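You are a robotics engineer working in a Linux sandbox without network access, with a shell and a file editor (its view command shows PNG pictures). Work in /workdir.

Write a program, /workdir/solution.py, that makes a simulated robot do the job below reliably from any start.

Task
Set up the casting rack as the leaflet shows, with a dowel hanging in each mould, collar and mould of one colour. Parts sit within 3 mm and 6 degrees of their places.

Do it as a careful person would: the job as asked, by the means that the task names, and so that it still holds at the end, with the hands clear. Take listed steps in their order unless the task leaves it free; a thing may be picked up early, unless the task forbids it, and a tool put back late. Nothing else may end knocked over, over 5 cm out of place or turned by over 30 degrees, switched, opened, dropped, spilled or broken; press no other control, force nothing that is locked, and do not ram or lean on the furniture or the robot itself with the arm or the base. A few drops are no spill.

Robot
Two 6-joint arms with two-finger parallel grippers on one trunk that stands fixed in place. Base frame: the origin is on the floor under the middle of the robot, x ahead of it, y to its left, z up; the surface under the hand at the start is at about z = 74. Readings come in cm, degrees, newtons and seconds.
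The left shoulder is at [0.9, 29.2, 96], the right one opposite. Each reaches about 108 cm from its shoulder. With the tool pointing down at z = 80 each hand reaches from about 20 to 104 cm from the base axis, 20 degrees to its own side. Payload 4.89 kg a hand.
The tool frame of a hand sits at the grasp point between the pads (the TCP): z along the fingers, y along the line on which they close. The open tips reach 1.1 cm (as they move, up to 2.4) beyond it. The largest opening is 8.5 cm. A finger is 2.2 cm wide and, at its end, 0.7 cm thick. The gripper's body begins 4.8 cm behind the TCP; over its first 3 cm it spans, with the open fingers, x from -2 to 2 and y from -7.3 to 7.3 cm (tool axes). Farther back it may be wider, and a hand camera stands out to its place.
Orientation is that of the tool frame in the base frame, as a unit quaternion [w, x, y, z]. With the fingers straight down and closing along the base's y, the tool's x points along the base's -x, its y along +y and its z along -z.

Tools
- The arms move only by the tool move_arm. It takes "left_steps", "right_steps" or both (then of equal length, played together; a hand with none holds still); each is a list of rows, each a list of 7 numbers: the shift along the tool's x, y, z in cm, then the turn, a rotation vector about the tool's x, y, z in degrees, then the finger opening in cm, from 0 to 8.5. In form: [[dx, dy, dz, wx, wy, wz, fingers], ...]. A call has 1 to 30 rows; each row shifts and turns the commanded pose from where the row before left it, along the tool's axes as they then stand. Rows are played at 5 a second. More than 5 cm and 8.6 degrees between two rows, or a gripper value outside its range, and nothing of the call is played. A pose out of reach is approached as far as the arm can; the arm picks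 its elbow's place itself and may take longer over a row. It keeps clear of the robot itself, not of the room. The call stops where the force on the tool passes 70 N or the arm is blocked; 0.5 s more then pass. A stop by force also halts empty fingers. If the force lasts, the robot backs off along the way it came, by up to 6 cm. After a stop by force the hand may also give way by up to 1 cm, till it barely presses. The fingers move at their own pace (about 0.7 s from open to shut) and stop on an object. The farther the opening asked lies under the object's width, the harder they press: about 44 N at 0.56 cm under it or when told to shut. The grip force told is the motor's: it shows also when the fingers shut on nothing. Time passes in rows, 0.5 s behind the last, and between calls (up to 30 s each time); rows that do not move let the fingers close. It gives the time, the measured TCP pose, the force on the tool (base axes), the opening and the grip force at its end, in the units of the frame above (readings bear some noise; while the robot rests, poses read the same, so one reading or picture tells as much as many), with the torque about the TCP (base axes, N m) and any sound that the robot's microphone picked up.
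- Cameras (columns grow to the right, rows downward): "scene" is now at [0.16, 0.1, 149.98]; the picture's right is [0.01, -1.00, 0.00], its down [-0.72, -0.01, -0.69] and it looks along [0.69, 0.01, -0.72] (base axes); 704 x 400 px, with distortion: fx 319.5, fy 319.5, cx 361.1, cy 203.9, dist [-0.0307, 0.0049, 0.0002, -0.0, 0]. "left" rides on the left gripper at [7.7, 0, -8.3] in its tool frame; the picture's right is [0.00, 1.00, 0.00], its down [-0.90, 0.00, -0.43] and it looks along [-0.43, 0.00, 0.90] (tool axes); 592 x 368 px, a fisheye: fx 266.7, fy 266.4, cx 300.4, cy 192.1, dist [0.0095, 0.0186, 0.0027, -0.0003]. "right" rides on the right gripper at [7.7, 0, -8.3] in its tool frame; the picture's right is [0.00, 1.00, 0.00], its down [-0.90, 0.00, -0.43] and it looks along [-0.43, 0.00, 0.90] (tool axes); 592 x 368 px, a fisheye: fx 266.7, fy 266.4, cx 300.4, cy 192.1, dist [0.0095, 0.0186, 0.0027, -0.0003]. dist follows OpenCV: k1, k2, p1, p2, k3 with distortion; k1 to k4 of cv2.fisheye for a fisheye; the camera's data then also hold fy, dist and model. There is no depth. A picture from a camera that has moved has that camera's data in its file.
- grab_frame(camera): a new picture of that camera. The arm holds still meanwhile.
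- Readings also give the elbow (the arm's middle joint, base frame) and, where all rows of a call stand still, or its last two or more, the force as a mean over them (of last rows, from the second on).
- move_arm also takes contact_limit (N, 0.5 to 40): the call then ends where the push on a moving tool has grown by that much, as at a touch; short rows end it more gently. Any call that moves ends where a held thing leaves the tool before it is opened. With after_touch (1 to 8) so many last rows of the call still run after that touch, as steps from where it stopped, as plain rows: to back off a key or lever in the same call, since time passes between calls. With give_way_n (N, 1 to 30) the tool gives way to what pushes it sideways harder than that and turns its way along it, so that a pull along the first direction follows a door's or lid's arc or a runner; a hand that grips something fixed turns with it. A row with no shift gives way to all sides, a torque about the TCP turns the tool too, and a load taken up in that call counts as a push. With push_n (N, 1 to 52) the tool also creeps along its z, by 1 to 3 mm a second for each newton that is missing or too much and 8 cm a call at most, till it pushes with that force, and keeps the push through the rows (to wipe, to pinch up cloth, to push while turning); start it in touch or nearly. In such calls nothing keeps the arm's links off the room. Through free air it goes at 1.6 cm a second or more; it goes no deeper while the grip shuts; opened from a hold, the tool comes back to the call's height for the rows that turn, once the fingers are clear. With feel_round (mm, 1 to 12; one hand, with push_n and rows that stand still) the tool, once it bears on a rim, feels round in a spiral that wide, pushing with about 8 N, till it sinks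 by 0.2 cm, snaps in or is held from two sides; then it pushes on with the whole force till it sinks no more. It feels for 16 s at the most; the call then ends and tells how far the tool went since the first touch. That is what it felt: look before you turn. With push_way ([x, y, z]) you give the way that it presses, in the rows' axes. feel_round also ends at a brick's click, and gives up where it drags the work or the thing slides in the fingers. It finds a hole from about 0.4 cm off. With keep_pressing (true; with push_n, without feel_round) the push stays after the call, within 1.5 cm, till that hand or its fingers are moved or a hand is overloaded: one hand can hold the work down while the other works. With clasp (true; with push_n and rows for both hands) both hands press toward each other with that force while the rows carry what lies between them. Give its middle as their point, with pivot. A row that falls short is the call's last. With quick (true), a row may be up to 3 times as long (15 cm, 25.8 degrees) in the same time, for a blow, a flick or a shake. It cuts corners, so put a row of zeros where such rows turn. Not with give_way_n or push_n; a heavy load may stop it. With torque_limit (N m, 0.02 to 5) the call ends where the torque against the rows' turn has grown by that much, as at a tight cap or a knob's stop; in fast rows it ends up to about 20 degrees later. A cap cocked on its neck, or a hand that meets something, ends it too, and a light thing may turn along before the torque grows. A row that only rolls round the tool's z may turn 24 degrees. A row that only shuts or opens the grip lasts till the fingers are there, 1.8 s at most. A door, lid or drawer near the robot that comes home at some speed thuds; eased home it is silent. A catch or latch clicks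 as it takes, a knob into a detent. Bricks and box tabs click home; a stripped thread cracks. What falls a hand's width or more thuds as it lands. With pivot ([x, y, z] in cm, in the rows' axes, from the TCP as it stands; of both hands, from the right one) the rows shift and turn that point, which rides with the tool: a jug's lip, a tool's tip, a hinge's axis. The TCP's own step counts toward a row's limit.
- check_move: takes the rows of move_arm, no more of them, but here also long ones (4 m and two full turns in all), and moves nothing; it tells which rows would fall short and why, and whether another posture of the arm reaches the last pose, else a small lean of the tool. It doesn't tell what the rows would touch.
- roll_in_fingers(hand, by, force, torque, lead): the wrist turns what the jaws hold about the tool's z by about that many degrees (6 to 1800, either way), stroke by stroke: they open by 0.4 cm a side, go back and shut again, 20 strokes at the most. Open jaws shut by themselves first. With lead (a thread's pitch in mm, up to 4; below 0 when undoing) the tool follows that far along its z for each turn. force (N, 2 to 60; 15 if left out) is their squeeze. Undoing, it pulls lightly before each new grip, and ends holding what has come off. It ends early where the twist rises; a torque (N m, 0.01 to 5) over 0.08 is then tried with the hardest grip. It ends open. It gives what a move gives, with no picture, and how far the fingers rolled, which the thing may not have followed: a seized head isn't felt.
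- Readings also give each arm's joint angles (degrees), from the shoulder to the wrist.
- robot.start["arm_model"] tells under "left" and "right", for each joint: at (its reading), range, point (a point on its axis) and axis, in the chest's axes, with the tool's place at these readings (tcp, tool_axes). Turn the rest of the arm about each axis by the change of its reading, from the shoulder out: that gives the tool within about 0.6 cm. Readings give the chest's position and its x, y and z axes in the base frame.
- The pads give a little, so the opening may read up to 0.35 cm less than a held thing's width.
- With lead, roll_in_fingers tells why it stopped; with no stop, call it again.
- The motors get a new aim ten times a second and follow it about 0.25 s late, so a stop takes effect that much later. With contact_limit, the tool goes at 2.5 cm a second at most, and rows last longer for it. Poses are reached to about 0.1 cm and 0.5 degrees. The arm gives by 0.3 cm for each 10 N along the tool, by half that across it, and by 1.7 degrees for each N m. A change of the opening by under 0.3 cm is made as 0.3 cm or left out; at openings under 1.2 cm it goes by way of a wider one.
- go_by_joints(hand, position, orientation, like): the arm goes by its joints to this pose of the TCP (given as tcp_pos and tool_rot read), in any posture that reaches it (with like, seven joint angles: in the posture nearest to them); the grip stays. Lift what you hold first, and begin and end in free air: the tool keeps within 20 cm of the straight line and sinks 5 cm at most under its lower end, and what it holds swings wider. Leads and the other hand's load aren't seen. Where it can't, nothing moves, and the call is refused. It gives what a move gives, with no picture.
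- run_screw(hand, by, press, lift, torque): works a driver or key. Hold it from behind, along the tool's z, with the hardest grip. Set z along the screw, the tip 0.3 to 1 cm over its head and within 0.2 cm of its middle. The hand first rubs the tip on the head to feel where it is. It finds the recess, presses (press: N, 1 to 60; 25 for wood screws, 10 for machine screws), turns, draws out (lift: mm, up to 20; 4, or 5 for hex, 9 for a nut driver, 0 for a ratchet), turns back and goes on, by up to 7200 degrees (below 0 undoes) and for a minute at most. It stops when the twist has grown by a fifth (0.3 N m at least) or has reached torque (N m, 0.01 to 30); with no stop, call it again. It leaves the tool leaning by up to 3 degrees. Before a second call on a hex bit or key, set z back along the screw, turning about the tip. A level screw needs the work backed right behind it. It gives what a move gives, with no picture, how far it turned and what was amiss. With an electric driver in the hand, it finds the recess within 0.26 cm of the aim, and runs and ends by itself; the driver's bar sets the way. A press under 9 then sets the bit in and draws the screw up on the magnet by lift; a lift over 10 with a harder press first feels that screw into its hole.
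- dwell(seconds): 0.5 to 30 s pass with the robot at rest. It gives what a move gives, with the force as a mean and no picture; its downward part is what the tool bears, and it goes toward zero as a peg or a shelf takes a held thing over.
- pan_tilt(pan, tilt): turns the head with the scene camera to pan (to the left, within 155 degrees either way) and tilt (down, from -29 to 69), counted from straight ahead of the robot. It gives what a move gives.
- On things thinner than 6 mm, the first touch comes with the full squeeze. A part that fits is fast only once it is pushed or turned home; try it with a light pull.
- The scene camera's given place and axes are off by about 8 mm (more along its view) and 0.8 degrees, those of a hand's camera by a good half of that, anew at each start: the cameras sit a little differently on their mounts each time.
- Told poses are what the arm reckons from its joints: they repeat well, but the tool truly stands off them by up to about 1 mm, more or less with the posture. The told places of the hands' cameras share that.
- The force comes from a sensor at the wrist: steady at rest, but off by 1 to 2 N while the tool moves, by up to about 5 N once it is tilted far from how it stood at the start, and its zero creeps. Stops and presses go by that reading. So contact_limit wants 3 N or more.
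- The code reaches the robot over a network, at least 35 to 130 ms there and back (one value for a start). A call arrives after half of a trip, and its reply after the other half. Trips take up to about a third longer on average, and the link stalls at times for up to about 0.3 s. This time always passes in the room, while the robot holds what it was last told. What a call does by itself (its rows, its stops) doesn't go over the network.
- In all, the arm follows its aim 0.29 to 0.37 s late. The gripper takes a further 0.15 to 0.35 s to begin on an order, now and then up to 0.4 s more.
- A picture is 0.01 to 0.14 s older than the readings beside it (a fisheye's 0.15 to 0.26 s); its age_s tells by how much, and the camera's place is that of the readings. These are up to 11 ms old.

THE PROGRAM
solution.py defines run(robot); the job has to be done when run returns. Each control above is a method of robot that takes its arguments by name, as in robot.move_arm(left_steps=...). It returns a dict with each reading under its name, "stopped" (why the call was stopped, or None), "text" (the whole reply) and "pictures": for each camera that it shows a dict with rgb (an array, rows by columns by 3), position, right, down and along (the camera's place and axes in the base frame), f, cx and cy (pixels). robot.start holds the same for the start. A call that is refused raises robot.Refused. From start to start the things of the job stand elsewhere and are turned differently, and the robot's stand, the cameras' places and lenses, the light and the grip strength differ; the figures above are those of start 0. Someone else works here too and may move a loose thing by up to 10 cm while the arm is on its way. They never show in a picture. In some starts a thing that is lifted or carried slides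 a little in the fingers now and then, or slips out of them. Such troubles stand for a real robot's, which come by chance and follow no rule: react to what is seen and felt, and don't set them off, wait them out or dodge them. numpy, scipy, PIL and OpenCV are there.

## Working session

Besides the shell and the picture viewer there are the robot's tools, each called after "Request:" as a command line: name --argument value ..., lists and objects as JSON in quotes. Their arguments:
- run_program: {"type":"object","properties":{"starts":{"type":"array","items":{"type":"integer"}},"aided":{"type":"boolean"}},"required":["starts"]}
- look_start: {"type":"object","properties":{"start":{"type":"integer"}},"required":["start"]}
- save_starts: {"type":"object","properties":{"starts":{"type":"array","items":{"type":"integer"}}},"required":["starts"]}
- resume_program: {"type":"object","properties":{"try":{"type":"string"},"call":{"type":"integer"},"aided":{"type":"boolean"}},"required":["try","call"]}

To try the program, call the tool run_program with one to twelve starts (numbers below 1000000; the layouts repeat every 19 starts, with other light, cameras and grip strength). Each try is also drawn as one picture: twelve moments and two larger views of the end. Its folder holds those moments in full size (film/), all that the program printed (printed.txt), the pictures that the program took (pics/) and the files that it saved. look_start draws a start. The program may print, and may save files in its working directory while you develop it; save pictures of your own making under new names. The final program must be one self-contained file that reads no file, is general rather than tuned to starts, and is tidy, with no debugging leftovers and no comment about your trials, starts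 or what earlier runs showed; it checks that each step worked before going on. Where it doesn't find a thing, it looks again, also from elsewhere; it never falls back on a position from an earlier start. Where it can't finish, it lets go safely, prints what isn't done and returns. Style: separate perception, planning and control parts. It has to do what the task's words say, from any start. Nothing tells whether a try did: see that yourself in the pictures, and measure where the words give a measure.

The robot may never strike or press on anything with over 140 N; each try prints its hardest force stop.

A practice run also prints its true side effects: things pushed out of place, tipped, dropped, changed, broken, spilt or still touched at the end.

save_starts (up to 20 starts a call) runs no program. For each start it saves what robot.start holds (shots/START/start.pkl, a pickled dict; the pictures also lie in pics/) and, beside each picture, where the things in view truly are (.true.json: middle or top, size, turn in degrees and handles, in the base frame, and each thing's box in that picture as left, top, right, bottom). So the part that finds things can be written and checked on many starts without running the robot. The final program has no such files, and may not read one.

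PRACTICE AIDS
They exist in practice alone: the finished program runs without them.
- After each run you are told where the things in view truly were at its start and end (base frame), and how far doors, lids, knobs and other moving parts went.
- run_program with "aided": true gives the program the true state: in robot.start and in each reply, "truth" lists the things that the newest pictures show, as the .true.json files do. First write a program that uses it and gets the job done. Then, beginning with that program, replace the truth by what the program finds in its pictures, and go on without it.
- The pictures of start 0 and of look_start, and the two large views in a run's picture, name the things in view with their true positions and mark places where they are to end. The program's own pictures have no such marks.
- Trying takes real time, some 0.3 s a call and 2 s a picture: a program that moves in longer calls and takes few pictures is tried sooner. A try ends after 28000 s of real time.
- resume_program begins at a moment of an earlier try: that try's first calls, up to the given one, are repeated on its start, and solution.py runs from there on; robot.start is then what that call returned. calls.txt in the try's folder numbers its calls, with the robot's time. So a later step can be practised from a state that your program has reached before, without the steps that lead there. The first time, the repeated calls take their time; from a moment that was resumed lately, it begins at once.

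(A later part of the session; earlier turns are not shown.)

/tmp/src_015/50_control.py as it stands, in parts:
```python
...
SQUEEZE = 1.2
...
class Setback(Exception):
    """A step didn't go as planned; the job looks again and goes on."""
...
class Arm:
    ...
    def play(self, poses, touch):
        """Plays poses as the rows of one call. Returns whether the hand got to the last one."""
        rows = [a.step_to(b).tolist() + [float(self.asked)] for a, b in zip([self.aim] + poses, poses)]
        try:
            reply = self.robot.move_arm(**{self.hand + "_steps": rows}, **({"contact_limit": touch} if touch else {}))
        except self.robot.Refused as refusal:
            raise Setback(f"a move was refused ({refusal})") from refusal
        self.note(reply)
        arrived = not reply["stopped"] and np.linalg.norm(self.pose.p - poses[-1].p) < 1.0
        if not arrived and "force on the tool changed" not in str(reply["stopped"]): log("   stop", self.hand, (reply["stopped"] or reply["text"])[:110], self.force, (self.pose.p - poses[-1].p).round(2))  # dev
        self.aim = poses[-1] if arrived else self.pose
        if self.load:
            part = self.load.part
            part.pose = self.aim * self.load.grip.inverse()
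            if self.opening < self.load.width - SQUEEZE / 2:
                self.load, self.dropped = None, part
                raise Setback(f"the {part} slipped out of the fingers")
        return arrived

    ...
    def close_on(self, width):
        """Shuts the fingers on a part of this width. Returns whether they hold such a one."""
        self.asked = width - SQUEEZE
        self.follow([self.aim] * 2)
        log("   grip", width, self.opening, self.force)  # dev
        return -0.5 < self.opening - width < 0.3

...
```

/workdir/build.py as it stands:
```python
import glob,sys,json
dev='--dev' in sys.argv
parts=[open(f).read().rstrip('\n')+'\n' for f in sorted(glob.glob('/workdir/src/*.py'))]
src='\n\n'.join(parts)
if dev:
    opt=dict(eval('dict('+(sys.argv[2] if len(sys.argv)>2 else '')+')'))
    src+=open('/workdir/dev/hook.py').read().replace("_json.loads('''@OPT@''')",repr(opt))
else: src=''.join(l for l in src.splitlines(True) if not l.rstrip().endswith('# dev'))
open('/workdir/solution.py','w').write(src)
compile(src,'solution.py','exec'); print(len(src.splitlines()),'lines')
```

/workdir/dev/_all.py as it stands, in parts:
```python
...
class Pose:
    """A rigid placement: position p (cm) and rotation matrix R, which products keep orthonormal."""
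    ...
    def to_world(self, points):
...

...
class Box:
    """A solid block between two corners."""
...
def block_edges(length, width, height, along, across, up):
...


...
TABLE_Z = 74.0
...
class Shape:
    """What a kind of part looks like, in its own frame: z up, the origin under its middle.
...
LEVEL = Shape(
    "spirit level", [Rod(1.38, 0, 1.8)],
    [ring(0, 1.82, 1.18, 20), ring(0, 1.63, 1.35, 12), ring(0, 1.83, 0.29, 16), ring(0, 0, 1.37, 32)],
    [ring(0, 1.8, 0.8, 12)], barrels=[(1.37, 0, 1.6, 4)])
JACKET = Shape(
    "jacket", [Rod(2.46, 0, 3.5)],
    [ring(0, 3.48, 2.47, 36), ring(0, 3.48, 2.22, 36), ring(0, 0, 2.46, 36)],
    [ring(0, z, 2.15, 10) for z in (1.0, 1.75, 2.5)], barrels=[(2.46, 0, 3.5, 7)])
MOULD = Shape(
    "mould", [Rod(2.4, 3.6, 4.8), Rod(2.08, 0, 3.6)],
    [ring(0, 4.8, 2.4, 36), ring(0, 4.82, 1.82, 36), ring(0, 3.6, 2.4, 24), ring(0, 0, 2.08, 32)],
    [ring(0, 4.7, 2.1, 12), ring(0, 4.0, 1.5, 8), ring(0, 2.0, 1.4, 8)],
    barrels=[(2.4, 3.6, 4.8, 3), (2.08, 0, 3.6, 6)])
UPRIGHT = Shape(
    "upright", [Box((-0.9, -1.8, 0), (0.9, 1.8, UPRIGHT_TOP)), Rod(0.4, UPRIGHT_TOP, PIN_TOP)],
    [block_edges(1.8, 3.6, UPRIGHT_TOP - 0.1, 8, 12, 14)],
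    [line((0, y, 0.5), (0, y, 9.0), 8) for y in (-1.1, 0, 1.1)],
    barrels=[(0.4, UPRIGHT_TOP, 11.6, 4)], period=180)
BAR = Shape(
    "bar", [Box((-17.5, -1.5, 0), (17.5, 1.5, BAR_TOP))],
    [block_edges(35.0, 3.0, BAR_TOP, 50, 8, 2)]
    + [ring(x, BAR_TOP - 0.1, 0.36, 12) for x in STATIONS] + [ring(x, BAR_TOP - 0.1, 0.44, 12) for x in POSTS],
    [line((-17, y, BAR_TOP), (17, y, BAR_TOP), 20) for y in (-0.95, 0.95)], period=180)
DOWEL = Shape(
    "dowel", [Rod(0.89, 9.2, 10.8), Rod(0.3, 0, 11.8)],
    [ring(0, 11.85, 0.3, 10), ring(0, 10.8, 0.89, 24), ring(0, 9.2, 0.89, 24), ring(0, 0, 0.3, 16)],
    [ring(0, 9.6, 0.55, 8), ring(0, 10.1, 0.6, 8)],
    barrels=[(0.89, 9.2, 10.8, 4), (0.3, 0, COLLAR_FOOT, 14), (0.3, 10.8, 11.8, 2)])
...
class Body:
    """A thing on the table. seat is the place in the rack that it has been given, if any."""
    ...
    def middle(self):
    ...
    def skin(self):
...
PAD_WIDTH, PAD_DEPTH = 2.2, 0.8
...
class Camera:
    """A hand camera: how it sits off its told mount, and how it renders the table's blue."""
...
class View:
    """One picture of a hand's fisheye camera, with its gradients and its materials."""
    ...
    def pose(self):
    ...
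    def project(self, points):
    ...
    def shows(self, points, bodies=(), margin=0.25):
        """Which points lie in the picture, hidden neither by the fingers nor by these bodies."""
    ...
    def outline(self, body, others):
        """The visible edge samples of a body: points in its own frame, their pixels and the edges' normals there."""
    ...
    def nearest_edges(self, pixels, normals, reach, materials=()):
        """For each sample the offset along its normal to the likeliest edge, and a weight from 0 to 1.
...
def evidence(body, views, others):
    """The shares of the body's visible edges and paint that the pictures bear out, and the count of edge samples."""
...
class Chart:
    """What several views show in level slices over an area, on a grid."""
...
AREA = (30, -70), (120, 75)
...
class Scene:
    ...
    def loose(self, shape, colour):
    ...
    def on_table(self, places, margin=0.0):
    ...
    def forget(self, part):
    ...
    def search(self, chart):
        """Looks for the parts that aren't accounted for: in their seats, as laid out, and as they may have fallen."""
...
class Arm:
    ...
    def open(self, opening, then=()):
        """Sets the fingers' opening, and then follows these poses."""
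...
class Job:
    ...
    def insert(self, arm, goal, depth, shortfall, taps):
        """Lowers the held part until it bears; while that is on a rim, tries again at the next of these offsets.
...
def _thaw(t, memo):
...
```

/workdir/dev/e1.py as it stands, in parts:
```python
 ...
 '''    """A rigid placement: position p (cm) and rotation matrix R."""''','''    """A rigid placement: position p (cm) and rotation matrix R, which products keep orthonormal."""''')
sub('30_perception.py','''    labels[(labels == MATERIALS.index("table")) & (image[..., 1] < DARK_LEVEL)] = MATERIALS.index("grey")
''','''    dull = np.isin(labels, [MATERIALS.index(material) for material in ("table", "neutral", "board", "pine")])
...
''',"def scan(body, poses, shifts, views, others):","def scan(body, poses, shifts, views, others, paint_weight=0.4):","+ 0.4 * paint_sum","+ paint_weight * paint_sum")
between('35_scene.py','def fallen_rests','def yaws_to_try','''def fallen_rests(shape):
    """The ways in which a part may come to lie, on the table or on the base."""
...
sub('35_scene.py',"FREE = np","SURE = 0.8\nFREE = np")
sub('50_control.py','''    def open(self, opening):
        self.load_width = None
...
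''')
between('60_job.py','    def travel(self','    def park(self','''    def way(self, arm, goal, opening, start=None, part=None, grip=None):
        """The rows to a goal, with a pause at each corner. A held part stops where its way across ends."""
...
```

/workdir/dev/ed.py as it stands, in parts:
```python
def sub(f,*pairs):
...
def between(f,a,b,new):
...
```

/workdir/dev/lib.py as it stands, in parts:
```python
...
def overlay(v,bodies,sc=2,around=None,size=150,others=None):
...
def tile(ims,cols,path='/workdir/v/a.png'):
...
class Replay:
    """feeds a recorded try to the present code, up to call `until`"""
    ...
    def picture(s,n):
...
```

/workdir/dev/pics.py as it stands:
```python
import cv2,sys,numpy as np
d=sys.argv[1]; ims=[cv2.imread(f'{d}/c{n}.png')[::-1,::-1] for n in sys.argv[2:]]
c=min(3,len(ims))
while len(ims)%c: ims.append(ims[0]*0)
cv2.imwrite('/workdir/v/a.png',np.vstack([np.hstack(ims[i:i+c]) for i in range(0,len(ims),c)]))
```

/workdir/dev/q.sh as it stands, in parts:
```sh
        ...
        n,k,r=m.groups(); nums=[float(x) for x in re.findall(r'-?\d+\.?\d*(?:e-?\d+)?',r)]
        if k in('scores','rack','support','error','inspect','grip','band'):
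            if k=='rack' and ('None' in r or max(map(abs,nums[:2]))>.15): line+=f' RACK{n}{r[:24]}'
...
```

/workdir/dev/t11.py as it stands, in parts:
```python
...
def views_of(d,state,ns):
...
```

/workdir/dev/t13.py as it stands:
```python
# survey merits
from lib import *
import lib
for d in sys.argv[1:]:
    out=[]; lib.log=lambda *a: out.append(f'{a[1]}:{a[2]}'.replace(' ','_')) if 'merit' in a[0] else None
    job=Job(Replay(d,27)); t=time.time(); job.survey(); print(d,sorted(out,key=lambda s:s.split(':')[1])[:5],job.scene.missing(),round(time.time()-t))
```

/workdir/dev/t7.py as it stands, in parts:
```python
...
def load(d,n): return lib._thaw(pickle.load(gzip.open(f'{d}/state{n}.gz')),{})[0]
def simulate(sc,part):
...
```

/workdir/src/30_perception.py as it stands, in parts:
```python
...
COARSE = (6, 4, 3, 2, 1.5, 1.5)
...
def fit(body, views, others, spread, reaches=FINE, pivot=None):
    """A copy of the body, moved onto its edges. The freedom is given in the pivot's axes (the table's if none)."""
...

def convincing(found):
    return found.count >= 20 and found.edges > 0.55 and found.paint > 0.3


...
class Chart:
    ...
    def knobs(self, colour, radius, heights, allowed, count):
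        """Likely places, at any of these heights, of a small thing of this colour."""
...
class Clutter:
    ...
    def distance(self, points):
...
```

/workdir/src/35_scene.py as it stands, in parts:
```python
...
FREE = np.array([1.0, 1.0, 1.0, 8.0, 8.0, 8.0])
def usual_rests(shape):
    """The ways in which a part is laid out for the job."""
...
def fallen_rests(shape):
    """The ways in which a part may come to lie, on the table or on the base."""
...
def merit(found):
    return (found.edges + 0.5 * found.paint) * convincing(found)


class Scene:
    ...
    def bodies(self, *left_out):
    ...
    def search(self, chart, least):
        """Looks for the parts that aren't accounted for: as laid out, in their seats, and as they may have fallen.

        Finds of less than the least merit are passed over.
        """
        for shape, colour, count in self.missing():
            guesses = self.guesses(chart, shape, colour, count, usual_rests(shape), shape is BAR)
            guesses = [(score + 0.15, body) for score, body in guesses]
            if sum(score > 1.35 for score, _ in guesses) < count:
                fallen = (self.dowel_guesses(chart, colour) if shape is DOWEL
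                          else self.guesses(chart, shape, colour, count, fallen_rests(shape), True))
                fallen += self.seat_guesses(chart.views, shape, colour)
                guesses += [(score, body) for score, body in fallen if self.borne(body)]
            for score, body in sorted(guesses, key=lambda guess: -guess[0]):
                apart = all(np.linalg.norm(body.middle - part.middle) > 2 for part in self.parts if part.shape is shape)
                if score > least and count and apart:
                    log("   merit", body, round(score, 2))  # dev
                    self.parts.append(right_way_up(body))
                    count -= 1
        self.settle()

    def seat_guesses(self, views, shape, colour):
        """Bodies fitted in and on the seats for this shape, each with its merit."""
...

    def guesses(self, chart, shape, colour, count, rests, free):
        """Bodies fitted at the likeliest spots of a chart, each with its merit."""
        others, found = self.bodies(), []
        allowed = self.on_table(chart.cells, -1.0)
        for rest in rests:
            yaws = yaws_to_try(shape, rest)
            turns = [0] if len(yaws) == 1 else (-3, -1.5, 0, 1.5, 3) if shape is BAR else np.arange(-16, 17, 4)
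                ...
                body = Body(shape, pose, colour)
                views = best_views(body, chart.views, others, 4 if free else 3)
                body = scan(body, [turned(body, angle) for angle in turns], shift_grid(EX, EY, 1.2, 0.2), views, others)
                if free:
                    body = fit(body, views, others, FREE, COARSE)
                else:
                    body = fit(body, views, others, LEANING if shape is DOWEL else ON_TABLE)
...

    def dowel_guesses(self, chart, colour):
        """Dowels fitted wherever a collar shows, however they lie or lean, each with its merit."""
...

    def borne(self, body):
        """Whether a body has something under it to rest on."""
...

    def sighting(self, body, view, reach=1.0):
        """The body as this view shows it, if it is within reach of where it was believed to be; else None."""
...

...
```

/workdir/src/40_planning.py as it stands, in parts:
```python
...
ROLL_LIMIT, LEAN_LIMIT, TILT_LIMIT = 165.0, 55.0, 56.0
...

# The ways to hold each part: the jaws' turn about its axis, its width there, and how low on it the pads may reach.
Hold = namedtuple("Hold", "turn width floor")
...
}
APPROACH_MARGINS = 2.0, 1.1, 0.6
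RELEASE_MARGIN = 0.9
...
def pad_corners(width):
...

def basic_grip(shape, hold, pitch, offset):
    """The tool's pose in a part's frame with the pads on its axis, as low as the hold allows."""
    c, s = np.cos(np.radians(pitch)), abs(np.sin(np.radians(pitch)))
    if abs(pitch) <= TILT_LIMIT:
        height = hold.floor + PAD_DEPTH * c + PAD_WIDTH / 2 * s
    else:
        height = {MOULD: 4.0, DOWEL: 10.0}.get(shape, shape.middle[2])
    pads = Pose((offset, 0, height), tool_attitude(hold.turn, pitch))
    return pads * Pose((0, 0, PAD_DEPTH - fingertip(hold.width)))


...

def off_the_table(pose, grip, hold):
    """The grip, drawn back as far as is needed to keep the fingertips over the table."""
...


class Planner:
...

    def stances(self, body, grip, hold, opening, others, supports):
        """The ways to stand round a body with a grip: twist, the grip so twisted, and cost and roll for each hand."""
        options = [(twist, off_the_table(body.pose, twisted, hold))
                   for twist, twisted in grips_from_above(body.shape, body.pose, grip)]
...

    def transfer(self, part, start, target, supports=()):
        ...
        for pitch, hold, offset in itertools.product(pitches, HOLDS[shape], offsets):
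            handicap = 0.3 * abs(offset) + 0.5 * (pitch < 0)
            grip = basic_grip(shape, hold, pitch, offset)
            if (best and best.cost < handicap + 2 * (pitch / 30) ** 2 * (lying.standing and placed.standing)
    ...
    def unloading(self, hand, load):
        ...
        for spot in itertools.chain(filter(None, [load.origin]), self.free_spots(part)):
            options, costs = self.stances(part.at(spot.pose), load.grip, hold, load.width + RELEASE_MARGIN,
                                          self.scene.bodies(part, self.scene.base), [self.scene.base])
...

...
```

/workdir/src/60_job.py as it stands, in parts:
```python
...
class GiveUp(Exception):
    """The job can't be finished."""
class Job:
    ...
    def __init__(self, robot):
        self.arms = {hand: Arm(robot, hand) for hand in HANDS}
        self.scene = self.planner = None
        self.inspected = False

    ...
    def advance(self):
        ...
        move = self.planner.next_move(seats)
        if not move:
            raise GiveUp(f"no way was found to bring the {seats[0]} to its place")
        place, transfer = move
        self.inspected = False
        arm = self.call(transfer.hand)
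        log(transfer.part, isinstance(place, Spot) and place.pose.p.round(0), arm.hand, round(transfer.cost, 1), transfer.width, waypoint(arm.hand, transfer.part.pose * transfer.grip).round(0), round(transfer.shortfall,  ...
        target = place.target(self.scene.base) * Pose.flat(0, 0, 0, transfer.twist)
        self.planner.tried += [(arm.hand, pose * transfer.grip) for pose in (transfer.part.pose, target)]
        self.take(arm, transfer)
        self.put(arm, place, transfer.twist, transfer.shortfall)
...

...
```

```bash
cd /workdir; cat > dev/c2.py <<'E'
from lib import *
import lib
def cases():
    for f in sorted(glob.glob('/tmp/sight_*.pkl')):
        d='runs/'+f[11:-4]; R=Replay(d)
        for n,p,Rm,rgb,op,fr in pickle.load(open(f,'rb')):
            cam=Camera(); cam.error=Pose(p,Rm); cam.table_rgb=rgb; c,pic=R.picture(n)
            b,o=lib._thaw(fr,{}); yield d[5:],n,c,View(pic,cam,op),b,o
if __name__=='__main__':
  for d,n,c,v,b,o in cases():
    if b.shape is not JACKET: continue
    pts,px,nm=v.outline(b,o); off,tr=v.nearest_edges(px,nm,2); r=np.hypot(*pts[:,:2].T)
    out=np.sign(((px-v.project(b.pose.to_world(pts*(0,0,1))))*nm).sum(1))
    groups=dict(inner=r<2.3,outer=(r>2.3)&(pts[:,2]>3.47),foot=pts[:,2]==0,flank=(pts[:,2]>0)&(pts[:,2]<3.4))
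    tol=0.55+0.05*v.focal[0]/max(10,np.linalg.norm(b.middle-v.pose.p))
    print(d,n,c[0],'tol%.1f'%tol,'e%.2f'%evidence(b,[v],o).edges,' | '.join(f'{k} n{g.sum()} t{np.minimum(1,2*tr[g]).mean():.2f} o{np.median((off*out)[g]):+.1f} h{(abs(off[g])<tol).mean():.2f}' if g.any() else k for k,g in groups.items()))
E
python3 dev/c2.py | awk 'NR%2==1 || /start25|start5/' | cut -c1-175
```

```text
010_start5 39 l tol1.1 e0.92 inner n36 t1.00 o-0.2 h1.00 | outer n36 t1.00 o+0.4 h1.00 | foot n16 t0.94 o+0.0 h0.94 | flank n14 t0.86 o-0.1 h0.79
010_start5 41 l tol1.6 e0.89 inner n36 t0.89 o-0.2 h0.89 | outer n36 t1.00 o+0.8 h0.97 | foot n16 t1.00 o+0.1 h0.94 | flank n14 t1.00 o+1.0 h0.79
010_start5 48 l tol1.4 e0.92 inner n36 t0.92 o+0.0 h0.92 | outer n36 t1.00 o-0.1 h0.97 | foot | flank n10 t1.00 o+0.4 h1.00
010_start5 50 l tol1.1 e0.87 inner n36 t1.00 o-0.2 h1.00 | outer n36 t0.92 o+0.5 h0.89 | foot n16 t0.81 o+0.3 h0.81 | flank n14 t0.79 o+0.6 h0.71
010_start5 52 l tol1.6 e0.87 inner n36 t1.00 o+0.0 h0.97 | outer n36 t0.94 o+0.9 h0.94 | foot n16 t0.77 o+0.6 h0.81 | flank n14 t0.93 o+0.4 h0.93
010_start5 59 l tol1.4 e0.85 inner n36 t1.00 o-0.2 h1.00 | outer n36 t0.95 o+0.5 h0.81 | foot | flank n10 t1.00 o+0.8 h0.80
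010_start5 61 l tol1.1 e0.92 inner n36 t1.00 o-0.2 h1.00 | outer n36 t0.91 o+0.4 h0.89 | foot n16 t0.97 o+0.2 h1.00 | flank n14 t1.00 o+0.3 h0.93
010_start5 63 l tol1.6 e0.88 inner n36 t0.97 o-0.2 h0.92 | outer n36 t0.97 o+0.7 h0.94 | foot n16 t0.94 o+0.2 h0.94 | flank n14 t0.93 o+1.1 h0.93
010_start5 69 l tol1.4 e0.91 inner n36 t1.00 o-0.3 h0.97 | outer n36 t0.95 o+0.2 h0.92 | foot | flank n10 t1.00 o+0.9 h1.00
011_start1 44 l tol1.7 e0.93 inner n36 t0.94 o-0.1 h0.92 | outer n36 t1.00 o+0.9 h1.00 | foot n16 t0.98 o-0.1 h1.00 | flank n14 t1.00 o+1.1 h0.93
011_start1 50 l tol1.4 e0.89 inner n36 t0.97 o+0.1 h0.89 | outer n36 t0.97 o+0.3 h0.97 | foot | flank n10 t1.00 o+0.3 h0.90
011_start1 54 l tol1.7 e0.91 inner n36 t0.97 o-0.1 h0.97 | outer n36 t0.97 o+0.9 h1.00 | foot n16 t0.85 o+0.1 h1.00 | flank n14 t0.97 o+0.8 h0.86
011_start1 63 l tol1.1 e0.88 inner n36 t1.00 o-0.1 h1.00 | outer n36 t1.00 o+0.1 h1.00 | foot n16 t0.80 o+0.5 h0.81 | flank n14 t0.83 o-0.6 h0.71
011_start1 72 l tol1.4 e0.87 inner n36 t0.92 o-0.1 h0.92 | outer n36 t0.97 o+0.5 h0.94 | foot | flank n10 t1.00 o+1.0 h0.70
011_start1 76 l tol1.7 e0.94 inner n36 t1.00 o-0.1 h1.00 | outer n36 t0.97 o+1.0 h0.94 | foot n16 t0.95 o-0.3 h1.00 | flank n14 t1.00 o+0.5 h1.00
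011_start1 90 r tol1.2 e0.89 inner n20 t0.90 o-0.5 h0.90 | outer n22 t1.00 o+0.2 h1.00 | foot | flank n10 t1.00 o+0.2 h0.90
012_start21 41 l tol1.1 e0.92 inner n36 t1.00 o-0.3 h1.00 | outer n36 t1.00 o+0.5 h1.00 | foot n16 t0.88 o+0.2 h0.94 | flank n14 t1.00 o-0.3 h0.79
012_start21 49 l tol1.4 e0.80 inner n36 t0.97 o+0.2 h0.92 | outer n36 t0.81 o+0.1 h0.69 | foot | flank n10 t1.00 o+0.5 h1.00
012_start21 53 l tol1.6 e0.85 inner n36 t0.94 o-0.2 h0.94 | outer n36 t1.00 o+0.6 h1.00 | foot n15 t0.57 o+0.2 h0.87 | flank n14 t0.89 o+1.0 h0.79
012_start21 61 l tol1.1 e0.84 inner n36 t1.00 o-0.2 h1.00 | outer n36 t1.00 o+0.6 h0.92 | foot n15 t0.78 o+0.4 h0.80 | flank n14 t1.00 o+0.2 h0.57
012_start21 69 l tol1.4 e0.91 inner n36 t1.00 o-0.1 h1.00 | outer n36 t0.89 o+0.4 h0.86 | foot | flank n10 t1.00 o+0.7 h1.00
012_start21 74 l tol1.6 e0.12 inner n36 t0.11 o+0.7 h0.69 | outer n36 t0.18 o-0.2 h0.72 | foot n16 t0.31 o-0.4 h0.94 | flank n14 t0.25 o-0.0 h0.79
012_start21 83 l tol1.1 e0.90 inner n36 t1.00 o-0.3 h1.00 | outer n36 t1.00 o+0.3 h1.00 | foot n15 t0.84 o+0.1 h0.73 | flank n14 t1.00 o-0.2 h0.79
012_start21 93 l tol1.4 e0.94 inner n36 t1.00 o-0.2 h1.00 | outer n36 t0.94 o+0.3 h0.94 | foot | flank n10 t1.00 o+0.2 h1.00
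013_start25 38 r tol1.1 e0.86 inner n36 t1.00 o-0.3 h0.97 | outer n36 t0.93 o+0.2 h0.83 | foot n16 t0.93 o+0.1 h0.94 | flank n14 t0.97 o-0.1 h0.79
013_start25 40 r tol1.6 e0.91 inner n36 t1.00 o-0.4 h0.94 | outer n36 t0.90 o+0.3 h0.94 | foot n15 t1.00 o-0.6 h1.00 | flank n14 t1.00 o+0.5 h1.00
013_start25 46 r tol1.4 e0.86 inner n36 t0.85 o-0.3 h0.81 | outer n36 t1.00 o-0.0 h0.94 | foot | flank n10 t1.00 o+0.3 h1.00
013_start25 49 l tol1.1 e0.89 inner n36 t1.00 o-0.4 h1.00 | outer n36 t1.00 o+0.4 h0.94 | foot n16 t0.93 o+0.0 h0.69 | flank n14 t0.97 o-0.0 h0.93
013_start25 51 l tol1.6 e0.83 inner n36 t0.94 o-0.5 h0.86 | outer n36 t0.90 o+0.6 h1.00 | foot n16 t0.94 o-0.0 h0.88 | flank n14 t0.88 o+0.9 h0.79
013_start25 60 l tol1.4 e0.80 inner n36 t0.94 o-0.2 h0.89 | outer n36 t0.81 o+0.6 h0.75 | foot | flank n10 t1.00 o+0.6 h0.90
013_start25 63 l tol1.1 e0.91 inner n36 t1.00 o-0.5 h1.00 | outer n36 t1.00 o+0.3 h1.00 | foot n16 t0.89 o+0.1 h0.81 | flank n14 t1.00 o-0.2 h0.79
013_start25 65 l tol1.6 e0.88 inner n36 t1.00 o-0.4 h1.00 | outer n36 t0.96 o+0.8 h0.92 | foot n16 t0.98 o+0.1 h0.94 | flank n14 t0.93 o+1.0 h0.71
013_start25 71 l tol1.4 e0.89 inner n36 t1.00 o-0.1 h1.00 | outer n36 t0.89 o+0.3 h0.86 | foot | flank n10 t1.00 o+0.4 h0.90
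013_start25 73 l tol1.1 e0.66 inner n36 t0.94 o-0.2 h0.67 | outer n36 t1.00 o+0.0 h0.83 | foot n17 t0.80 o+0.3 h0.59 | flank n14 t0.87 o+0.1 h0.64
013_start25 75 l tol1.6 e0.63 inner n36 t0.63 o+0.6 h0.61 | outer n36 t0.89 o+0.4 h0.75 | foot n16 t0.99 o-0.3 h0.81 | flank n14 t0.81 o+0.3 h0.86
013_start25 86 l tol1.4 e0.84 inner n36 t0.89 o-0.2 h0.86 | outer n36 t0.92 o+0.2 h0.86 | foot | flank n10 t1.00 o+0.4 h0.90
013_start25 94 r tol1.3 e0.86 inner n18 t1.00 o-0.1 h0.94 | outer n20 t1.00 o+0.2 h0.85 | foot | flank n10 t1.00 o+0.1 h1.00
013_start27 39 l tol1.1 e0.90 inner n36 t1.00 o-0.4 h1.00 | outer n36 t0.97 o+0.1 h0.97 | foot n16 t0.88 o-0.0 h0.88 | flank n14 t1.00 o-0.4 h0.71
013_start27 47 l tol1.4 e0.88 inner n36 t0.94 o-0.2 h0.92 | outer n36 t0.89 o+0.1 h0.89 | foot | flank n10 t1.00 o+0.1 h1.00
013_start27 51 l tol1.6 e0.83 inner n36 t0.99 o-0.5 h0.86 | outer n36 t0.86 o+0.2 h0.94 | foot n16 t0.94 o-0.3 h1.00 | flank n14 t0.90 o+0.5 h0.93
013_start27 61 l tol1.1 e0.87 inner n36 t1.00 o-0.2 h1.00 | outer n36 t0.86 o+0.4 h0.86 | foot n15 t0.89 o+0.2 h0.87 | flank n14 t0.93 o-0.4 h0.79
013_start27 69 l tol1.4 e0.87 inner n36 t0.92 o-0.3 h0.92 | outer n36 t0.92 o+0.2 h0.86 | foot | flank n10 t1.00 o+0.6 h1.00
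013_start27 73 l tol1.6 e0.83 inner n36 t0.97 o-0.0 h0.94 | outer n36 t0.94 o-0.0 h0.89 | foot n16 t1.00 o+0.4 h0.88 | flank n14 t0.93 o+0.2 h0.64
013_start27 88 r tol1.3 e0.85 inner n19 t0.95 o-0.1 h0.89 | outer n21 t1.00 o-0.0 h0.95 | foot | flank n10 t1.00 o+0.1 h0.80
013_start28 39 l tol1.1 e0.92 inner n36 t1.00 o-0.4 h1.00 | outer n36 t1.00 o+0.3 h1.00 | foot n16 t1.00 o-0.0 h0.94 | flank n14 t0.93 o-0.3 h0.71
013_start28 47 l tol1.4 e0.78 inner n36 t0.94 o-0.1 h0.92 | outer n36 t0.75 o+0.2 h0.69 | foot | flank n10 t0.90 o+0.2 h0.80
013_start28 51 l tol1.6 e0.92 inner n36 t1.00 o-0.5 h1.00 | outer n36 t0.94 o+0.5 h0.97 | foot n16 t0.90 o-0.3 h1.00 | flank n14 t0.99 o+0.6 h0.93
013_start28 60 l tol1.1 e0.82 inner n36 t1.00 o-0.4 h1.00 | outer n36 t0.89 o+0.6 h0.86 | foot n16 t0.86 o+0.3 h0.75 | flank n14 t0.97 o-0.4 h0.64
013_start28 68 l tol1.3 e0.91 inner n36 t0.97 o-0.3 h0.89 | outer n36 t0.97 o+0.3 h0.97 | foot | flank n10 t1.00 o+0.6 h1.00
013_start28 72 l tol1.6 e0.82 inner n36 t0.94 o-0.3 h0.89 | outer n36 t0.94 o+0.5 h0.86 | foot n16 t0.74 o+0.8 h0.88 | flank n14 t0.93 o+0.7 h1.00
013_start28 86 r tol1.3 e0.76 inner n21 t0.81 o-0.1 h0.76 | outer n23 t0.98 o+0.2 h0.83 | foot | flank n10 t1.00 o+0.2 h0.90
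```

```bash
cd /workdir; python3 - <<'E'
import sys; sys.path.insert(0,'dev')
from ed import *
f='35_scene.py'
sub(f,'''    return (found.edges + 0.5 * found.paint) * convincing(found)
''','''    return (found.edges + 0.5 * found.paint) * convincing(found, 0.45)
''','''                if free:
                    body = fit(body, views, others, FREE, COARSE)
''','''                if shape is BAR or fallen and self.gap_round(body) < 1.0:
                    body = fit(body, views, others, FREE, COARSE)
''','''    def guesses(self, chart, shape, colour, count, rests, free):
        """Bodies fitted at the likeliest spots of a chart, each with its merit."""
''','''    def guesses(self, chart, shape, colour, count, fallen):
        """Bodies fitted at the likeliest spots of a chart, each with its merit. A fallen one may lean on something."""
''','''        for rest in rests:
            yaws''','''        for rest in usual_rests(shape) + (fallen_rests(shape) if fallen else []):
            yaws''','others, 4 if free else 3)','others, 4 if fallen or shape is BAR else 3)',
'count, usual_rests(shape), shape is BAR)','count, False)','''                fallen = (self.dowel_guesses(chart, colour) if shape is DOWEL
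                          else self.guesses(chart, shape, colour, count, fallen_rests(shape), True))
                fallen += self.seat_guesses(chart.views, shape, colour)
                guesses += [(score, body) for score, body in fallen if self.borne(body)]
''','''                guesses += self.seat_guesses(chart.views, shape, colour)
                guesses += (self.dowel_guesses(chart, colour) if shape is DOWEL
                            else self.guesses(chart, shape, colour, count, True))
''','''                if score > least and count and apart:
''','''                if score > least and count and apart and (shape in (BAR, DOWEL) and score > 1.35 or self.borne(body)):
''')
between(f,'    def borne(self, body):','    def sighting(','''    def gap_round(self, body):
        """How far a body is from the nearest thing other than the table."""
        things = self.bodies() + ([self.clutter] if self.clutter else [])
        return min(thing.distance(body.skin).min() for thing in things)

    def borne(self, body):
        """Whether a body has something under it to rest on."""
        return min(body.skin[:, 2].min() - TABLE_Z, self.gap_round(body)) < 0.5

''')
sub('30_perception.py','''def convincing(found):
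    return found.count >= 20 and found.edges > 0.55 and''','''def convincing(found, edges=0.55):
    return found.count >= 20 and found.edges > edges and''')
E
grep -n "def search" -A22 src/35_scene.py
```

```text
114:    def search(self, chart, least):
115-        """Looks for the parts that aren't accounted for: as laid out, in their seats, and as they may have fallen.
116-
117-        Finds of less than the least merit are passed over.
118-        """
119-        for shape, colour, count in self.missing():
120-            guesses = self.guesses(chart, shape, colour, count, False)
121-            guesses = [(score + 0.15, body) for score, body in guesses]
122-            if sum(score > 1.35 for score, _ in guesses) < count:
123-                guesses += self.seat_guesses(chart.views, shape, colour)
124-                guesses += (self.dowel_guesses(chart, colour) if shape is DOWEL
125-                            else self.guesses(chart, shape, colour, count, True))
126-            for score, body in sorted(guesses, key=lambda guess: -guess[0]):
127-                apart = all(np.linalg.norm(body.middle - part.middle) > 2 for part in self.parts if part.shape is shape)
128-                if score > least and count and apart and (shape in (BAR, DOWEL) and score > 1.35 or self.borne(body)):
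129-                    log("   merit", body, round(score, 2))  # dev
130-                    self.parts.append(right_way_up(body))
131-                    count -= 1
132-        self.settle()
133-
134-    def seat_guesses(self, views, shape, colour):
135-        """Bodies fitted in and on the seats for this shape, each with its merit."""
136-        others, found = self.bodies(), []
```

```bash
cd /workdir; python3 - <<'E'
import sys; sys.path.insert(0,'dev')
from ed import *
f='35_scene.py'
between(f,'            guesses = self.guesses(chart, shape, colour, count, False)','            for score, body in sorted(guesses','''            guesses = [(score + 0.15, body) for score, body in self.guesses(chart, shape, colour, count, False)]
            if sum(score > 1.35 for score, _ in guesses) < count:
                astray = self.seat_guesses(chart.views, shape, colour) + (
                    self.dowel_guesses(chart, colour) if shape is DOWEL else self.guesses(chart, shape, colour, count, True))
                guesses += [(score, body) for score, body in astray if self.borne(body)]
''')
sub(f,' and (shape in (BAR, DOWEL) and score > 1.35 or self.borne(body)):',':')
f='40_planning.py'
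between(f,'# The ways to hold each part','APPROACH_MARGINS','''# The ways to hold each part, the usual one first: the jaws' turn about its axis, its width there, how low on it the
# pads may reach, the height at which they take it from the side, and the least pitch that this needs.
Hold = namedtuple("Hold", "turn width floor waist pitch", defaults=[0])
HOLDS = {
    LEVEL: [Hold(0, 2.8, 0.8, 0.9)],
    JACKET: [Hold(0, 4.95, 1.4, 1.75)],
    MOULD: [Hold(0, 4.8, 3.7, 4.0)],
    UPRIGHT: [Hold(0, 3.6, 7.0, 6.0), Hold(90, 1.8, 7.0, 6.0)],
    BAR: [Hold(0, 3.0, 0.2, 0.7)],
    DOWEL: [Hold(0, 1.78, 9.45, 10.0), Hold(0, 0.6, 4.5, 6.5, 60), Hold(0, 0.6, 1.0, 2.5, 60)],
}
''')
sub(f,'''    if abs(pitch) <= TILT_LIMIT:
        height = hold.floor + PAD_DEPTH * c + PAD_WIDTH / 2 * s
    else:
        height = {MOULD: 4.0, DOWEL: 10.0}.get(shape, shape.middle[2])
''','''    height = hold.floor + PAD_DEPTH * c + PAD_WIDTH / 2 * s if abs(pitch) <= TILT_LIMIT else hold.waist
''','def basic_grip(shape, hold, pitch, offset):','def basic_grip(hold, pitch, offset):','basic_grip(shape, hold, pitch, offset)','basic_grip(hold, pitch, offset)')
E
grep -n "Hold(\|hold\." src/*.py
```

```text
src/40_planning.py:111:    LEVEL: [Hold(0, 2.8, 0.8, 0.9)],
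src/40_planning.py:112:    JACKET: [Hold(0, 4.95, 1.4, 1.75)],
src/40_planning.py:113:    MOULD: [Hold(0, 4.8, 3.7, 4.0)],
src/40_planning.py:114:    UPRIGHT: [Hold(0, 3.6, 7.0, 6.0), Hold(90, 1.8, 7.0, 6.0)],
src/40_planning.py:115:    BAR: [Hold(0, 3.0, 0.2, 0.7)],
src/40_planning.py:116:    DOWEL: [Hold(0, 1.78, 9.45, 10.0), Hold(0, 0.6, 4.5, 6.5, 60), Hold(0, 0.6, 1.0, 2.5, 60)],
src/40_planning.py:135:    height = hold.floor + PAD_DEPTH * c + PAD_WIDTH / 2 * s if abs(pitch) <= TILT_LIMIT else hold.waist
src/40_planning.py:136:    pads = Pose((offset, 0, height), tool_attitude(hold.turn, pitch))
src/40_planning.py:137:    return pads * Pose((0, 0, PAD_DEPTH - fingertip(hold.width)))
src/40_planning.py:166:    lack = TABLE_Z + PAD_OVER_TABLE - tool.to_world(pad_corners(hold.width + APPROACH_MARGINS[1]))[:, 2].min()
src/40_planning.py:240:                takes, take_costs = self.stances(lying, grip, hold, hold.width + margin, around, under)
src/40_planning.py:245:            lowest = min((taken.to_world(pad_corners(hold.width))[:, 2]).min() for _, taken in takes)
src/40_planning.py:246:            shortfall = max(0.0, hold.floor - lowest) * placed.standing
src/40_planning.py:248:            puts, put_costs = self.stances(raised, grip, hold, hold.width + RELEASE_MARGIN, others, supports)
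src/40_planning.py:254:                    best = Transfer(costs[i, j], hand, part, hold.width, hold.width + margin, takes[i][1],
src/40_planning.py:311:        part, hold = load.part, Hold(0, load.width, 0)
```

```bash
cd /workdir; python3 - <<'E'
import sys; sys.path.insert(0,'dev')
from ed import *
f='40_planning.py'
sub(f,'''# The ways to hold each part, the usual one first: the jaws' turn about its axis, its width there, how low on it the
# pads may reach, the height at which they take it from the side, and the least pitch that this needs.
Hold = namedtuple("Hold", "turn width floor waist pitch", defaults=[0])''','''# The ways to hold each part: the jaws' turn about its axis, its width there, how low on it the pads may reach from
# its top (None if they can't come from there), and the height at which they take it from the side.
Hold = namedtuple("Hold", "turn width floor waist")''','Hold(0, 0.6, 4.5, 6.5, 60), Hold(0, 0.6, 1.0, 2.5, 60)','Hold(0, 0.6, None, 6.5), Hold(0, 0.6, None, 2.5)',
'''            handicap = 0.3 * abs(offset) + 0.5 * (pitch < 0)
''','''            if hold.floor is None and abs(pitch) <= TILT_LIMIT:
                continue
            handicap = 0.3 * abs(offset) + 0.5 * (pitch < 0) + 1.0 * (hold.floor is None)
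''','max(0.0, hold.floor - lowest) * placed.standing','max(0.0, hold.floor - lowest) if placed.standing else 0.0',
'def off_the_table(pose, grip, hold):','def off_the_table(pose, grip, width):','pad_corners(hold.width + APPROACH_MARGINS[1])','pad_corners(width + APPROACH_MARGINS[1])',
'def stances(self, body, grip, hold, opening','def stances(self, body, grip, width, opening','off_the_table(body.pose, twisted, hold)','off_the_table(body.pose, twisted, width)',
'self.stances(lying, grip, hold, hold.width','self.stances(lying, grip, hold.width, hold.width','self.stances(raised, grip, hold, hold.width','self.stances(raised, grip, hold.width, hold.width',
'        part, hold = load.part, Hold(0, load.width, 0)\n','        part = load.part\n','load.grip, hold, load.width','load.grip, load.width, load.width')
sub('50_control.py','self.opening < self.load.width - SQUEEZE / 2:','self.opening < (self.load.width + self.asked) / 2:','self.asked = width - SQUEEZE\n','self.asked = max(0.0, width - SQUEEZE)\n')
sub('60_job.py','''        if not move:
            raise GiveUp(f"no way was found to bring the {seats[0]} to its place")
''','''        if not move:
            trouble = f"no way was found to bring the {seats[0]} to its place"
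            if seats == self.impasse:
                raise GiveUp(trouble)
            self.impasse = seats
            for part in [part for part in self.scene.parts if part.shape is seats[0].shape and not part.seat]:
                self.scene.forget(part)
            raise Setback(trouble)
''','self.scene = self.planner = None','self.scene = self.planner = self.impasse = None')
E
cat > dev/t16.py <<'E'
from t11 import *
sc,vs=views_of('runs/016_start27','runs/015_start27/state0.gz',[12,14,16])
sc.forget(sc.loose(DOWEL,'purple')[0]); sc.search(Chart(vs,*AREA),1.0); t=time.time(); print(simulate(sc,sc.parts[-1]),time.time()-t)
E
python3 dev/t16.py; python3 dev/t13.py runs/013_start25 & python3 dev/t13.py runs/013_start27; wait
```

```text
[0]    merit purple dowel 1.22
['r3/9>16tilt86', 'r4/36>50S short0.2'] 8.700393438339233
runs/013_start25 ['jacket:1.12', 'jacket:1.28', 'jacket:1.29', 'jacket:1.33', 'upright:1.36'] [] 24
runs/013_start27 ['teal_mould:1.26', 'jacket:1.33', 'upright:1.4', 'upright:1.41', 'jacket:1.44'] [] 33
```

```bash
cd /workdir; sed -i "s/'grip','band'/'grip','band','merit'/" dev/q.sh; python3 build.py --dev "state='/workdir/runs/013_start27/state155.gz',drop=[('dowel',0.55)],seats=1,exec='Scene.due_seats=lambda self:self.steps[5][:1]'"
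```

```text
2215 lines
```

Request:
resume_program --try "013_start27" --call 155

```text
start 27: the program ran to its end; ended at 852 s after 103 calls; force stops 0; side effects: none; picture: runs/017_start27/film.png
truly, at the start (base frame, cm): casting rack base middle [75.3, -0.2, 75.1], turned -87.0 degrees; round spirit level middle [85.2, -4.2, 74.9], turned -143.0 degrees; mould jacket middle [61.2, 24.8, 75.7], turned 79.0 degrees; silicone mould middle [72.4, -27.8, 76.4], turned 169.0 degrees; collared dowel middle [86.6, -33.6, 80.4], turned 90.0 degrees; mould jacket middle [63.8, 36.4, 75.7], turned -178.0 degrees; silicone mould middle [70.2, -39.8, 76.4], turned 167.0 degrees; collared dowel middle [86.8, -37.6, 80.4], turned 90.0 degrees; mould jacket middle [73.4, 25.4, 75.7], turned 105.0 degrees; silicone mould middle [60.5, -38.0, 76.4], turned -111.0 degrees; collared dowel middle [86.7, -25.0, 80.4], turned 90.0 degrees; mould jacket middle [70.9, 41.3, 75.7], turned -169.0 degrees; silicone mould middle [98.3, -39.1, 76.4], turned -150.0 degrees; collared dowel middle [86.4, -29.2, 80.4], turned 90.0 degrees; rack upright middle [100.6, 34.2, 80.0], turned 157.0 degrees; rack upright middle [85.9, 22.5, 80.0], turned 3.0 degrees
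truly, at the end (base frame, cm): casting rack base middle [75.3, -0.2, 75.1], turned -87.0 degrees; round spirit level middle [76.4, -18.2, 76.5], turned -158.0 degrees; mould jacket middle [75.4, -1.4, 77.0], turned 64.0 degrees; silicone mould middle [74.6, 12.1, 77.7], turned -161.0 degrees; collared dowel middle [86.8, -19.6, 74.7], turned 67.0 degrees; mould jacket middle [75.8, -8.2, 77.0], turned 150.0 degrees; silicone mould middle [75.1, 5.5, 77.7], turned -148.0 degrees; collared dowel middle [86.8, -37.6, 80.4], turned 90.0 degrees; mould jacket middle [74.6, 12.2, 77.0], turned 90.0 degrees; silicone mould middle [75.5, -1.4, 77.7], turned -81.0 degrees; collared dowel middle [86.7, -25.0, 80.4], turned 90.0 degrees; mould jacket middle [75.0, 5.4, 77.0], turned 161.0 degrees; silicone mould middle [75.9, -8.2, 77.7], turned -135.0 degrees; collared dowel middle [86.4, -29.2, 80.4], turned 90.0 degrees; rack upright middle [74.3, 17.8, 80.7], turned 93.0 degrees; rack upright middle [76.1, -13.6, 80.7], turned -87.0 degrees
[1] purple dowel False right 1.0 1.78 [ 87. -33.  87. -75.   9.   1.] 0.0
[3]    seen [-0.03  0.05 -0.  ] e0.86 p0.91 n71
[5]    seen [-0.03  0.03  0.  ] e0.92 p0.97 n69
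[6]    grip 1.78 1.73 [-0.1  0.1  1.4]
[7] DROP purple dowel [ 82.9 -19.2  95. ]
Looking again: the purple dowel slipped out of the fingers.
[15]   find [('bar', array([75.3,  2.1, 85.4]), 0)] ['purple dowel']
[21]   find [('bar', array([75.3,  2.1, 85.4]), 0)] ['purple dowel']
[28]   find [('bar', array([75.3,  2.1, 85.4]), 0)] ['purple dowel']
[37]   find [('bar', array([75.3,  2.1, 85.4]), 0)] ['purple dowel']
[46]   find [('bar', array([75.3,  2.1, 85.4]), 0)] ['purple dowel']
[54]   find [('bar', array([75.3,  2.1, 85.4]), 0)] ['purple dowel']
Looking again: no way was found to bring the purple dowel to its place.
[61]    merit yellow dowel 1.58
[61]    merit pink dowel 1.48
[61]    merit teal dowel 1.55
[61]   find [('teal dowel', array([ 86.4, -29.1,  80.4]), 1)] ['purple dowel']
[67]   find [('teal dowel', array([ 86.4, -29.1,  80.4]), 1)] ['purple dowel']
[75]   find [('teal dowel', array([ 86.4, -29.1,  80.4]), 1)] ['purple dowel']
[85]   find [('teal dowel', array([ 86.4, -29.1,  80.4]), 1)] ['purple dowel']
[93]   find [('teal dowel', array([ 86.4, -29.1,  80.4]), 1)] ['purple dowel']
[102]   find [('teal dowel', array([ 86.4, -29.1,  80.4]), 1)] ['purple dowel']
Stopped: no way was found to bring the purple dowel to its place.
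Not done: purple dowel, yellow dowel, pink dowel, teal dowel.
real time 546 cpu 94 calls 103
```

```bash
cd /workdir; ALL=1 python3 dev/t11.py runs/017_start27 runs/015_start27/state0.gz 'purple dowel' 11 13 15 17 19 21 2>&1 | grep -v seat_ | tail -32; rm -f v/a.png; python3 dev/pics.py runs/017_start27 11 13 15 17 19 21
```

```text
   guesses purple dowel [69.7  5.5 80.4] 0 [  0.37   0.5  143.  ] 0.0 True
   dowel_guesses purple dowel [66.5 -2.6 84.4] 41 [  0.38   0.97 200.  ] 0.0 False
   dowel_guesses purple dowel [67.8 -2.  85. ] 45 [  0.41   0.85 174.  ] 0.0 False
   dowel_guesses purple dowel [70.3  1.3 83.3] 54 [  0.48   0.79 132.  ] 0.87 True
   dowel_guesses purple dowel [69.8  0.1 84.1] 61 [  0.4    0.74 155.  ] 0.0 False
   dowel_guesses purple dowel [77.2  3.5 80.9] 50 [  0.38   0.56 167.  ] 0.0 True
   dowel_guesses purple dowel [77.3  0.7 85. ] 20 [4.00e-01 1.70e-01 2.17e+02] 0.0 True
   dowel_guesses purple dowel [76.8 -0.6 85.5] 43 [  0.37   0.21 199.  ] 0.0 True
   dowel_guesses purple dowel [77.7  0.3 84.9] 35 [4.1e-01 2.1e-01 2.9e+02] 0.0 True
   dowel_guesses purple dowel [77.3 -0.3 85.5] 50 [  0.41   0.23 230.  ] 0.0 True
   dowel_guesses purple dowel [ 71.1 -18.3  85.4] 39 [4.40e-01 1.10e-01 2.47e+02] 0.0 False
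bar [75.27  2.08 85.4 ] 0.0 [(<lib.Shape object at 0x7f0d28172360>, 'purple', 1)] 11.36234450340271
```

View /workdir/v/a.png

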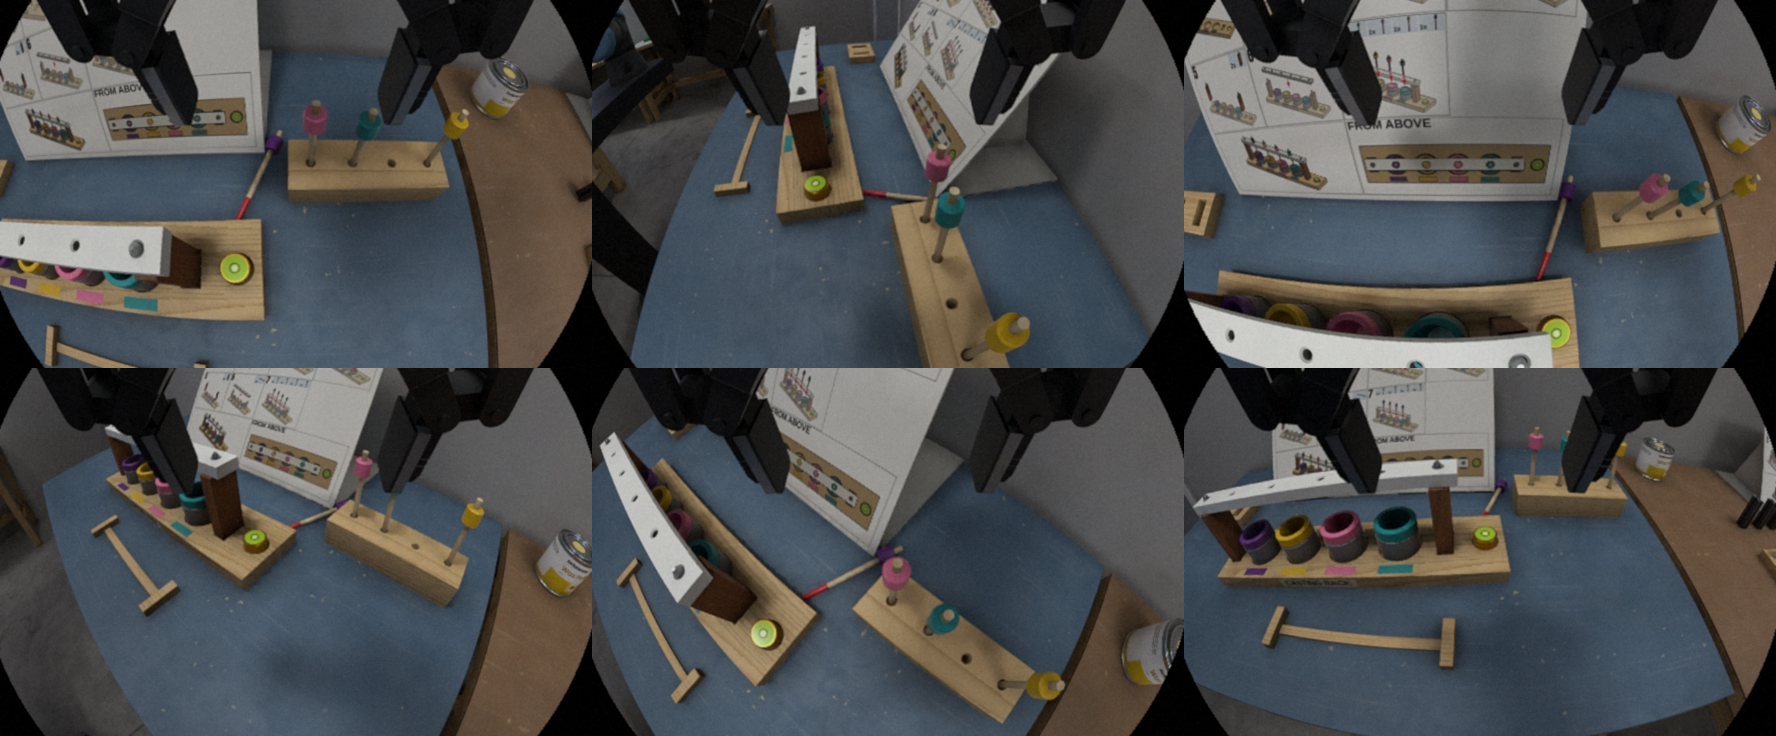

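```bash
cd /workdir; cat > dev/t16.py <<'E'
from t11 import *
sc,vs=views_of('runs/017_start27','runs/015_start27/state0.gz',[11,13,15])
sc.forget(sc.loose(DOWEL,'purple')[0]); ch=Chart(vs,*AREA)
ks=ch.knobs('purple',0.8,np.arange(0.9,15,0.6),sc.on_table(ch.cells,-1.0),30)
for k in ks: print(k,[int(v.shows(k[None],sc.bodies())[0]) for v in vs], sc.fixtures[0].distance(k[None]).round(1))
print(sc.fixtures[0].pose.p,sc.fixtures[0].pose.yaw)
lf=Body(Shape('x',[Box((-21.5, -0.2, 0), (21.5, 0, 32))],[block_edges(43,0.01,32,80,2,60)],[np.zeros((0,3))],period=360),sc.fixtures[0].pose)
tile([overlay(v,[lf],sc=1) for v in vs],3)
E
rm -f v/a.png; python3 dev/t16.py
```

```text
[76.5 11.  80.3] [0, 0, 0] [14.9]
[76.  15.  77.9] [0, 0, 0] [14.7]
[75.5 24.  74.9] [0, 0, 0] [15.]
[77.   7.5 83.3] [0, 1, 1] [15.6]
[ 90.5 -21.   74.9] [0, 0, 0] [0.]
[77.5  4.5 86.3] [0, 1, 1] [16.3]
[75.  29.  74.9] [0, 0, 0] [16.9]
[77.5  2.  88.7] [0, 1, 1] [17.2]
[78.   2.  88.7] [0, 1, 1] [16.8]
[ 87.5 -21.5  79.7] [1, 0, 1] [3.9]
[93.  15.5 79.1] [0, 0, 0] [-0.5]
[93.5 15.5 79.1] [0, 0, 0] [-1.]
[ 87.5 -18.   82.7] [1, 1, 1] [5.2]
[ 85.5 -16.5  86.9] [0, 1, 1] [8.7]
[ 86.  -16.5  86.9] [0, 1, 1] [8.3]
[95.  18.5 76.7] [0, 0, 0] [-3.2]
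[92.  -3.  76.1] [0, 0, 0] [-1.3]
[ 83.  -22.   86.9] [1, 1, 1] [11.]
[91.  11.5 82.1] [1, 1, 1] [2.4]
[91.5 11.5 82.1] [1, 1, 1] [2.]
[95.5 20.5 74.9] [0, 0, 0] [-1.4]
[96.  20.5 74.9] [0, 0, 0] [-1.4]
[90.5 -4.  79.1] [1, 1, 1] [1.3]
[86.5 -7.  86.9] [1, 1, 1] [8.1]
[86.5 -6.5 86.9] [1, 1, 1] [8.1]
[87.  -7.  86.9] [1, 1, 1] [7.6]
[87.  -6.5 86.9] [1, 1, 1] [7.6]
[88.  -6.  83.9] [1, 1, 1] [5.5]
[88.  -5.5 83.9] [1, 1, 1] [5.5]
[88.5 -6.  83.9] [1, 1, 1] [5.]
[90.00051401  0.53926542 74.        ] -91.5
```

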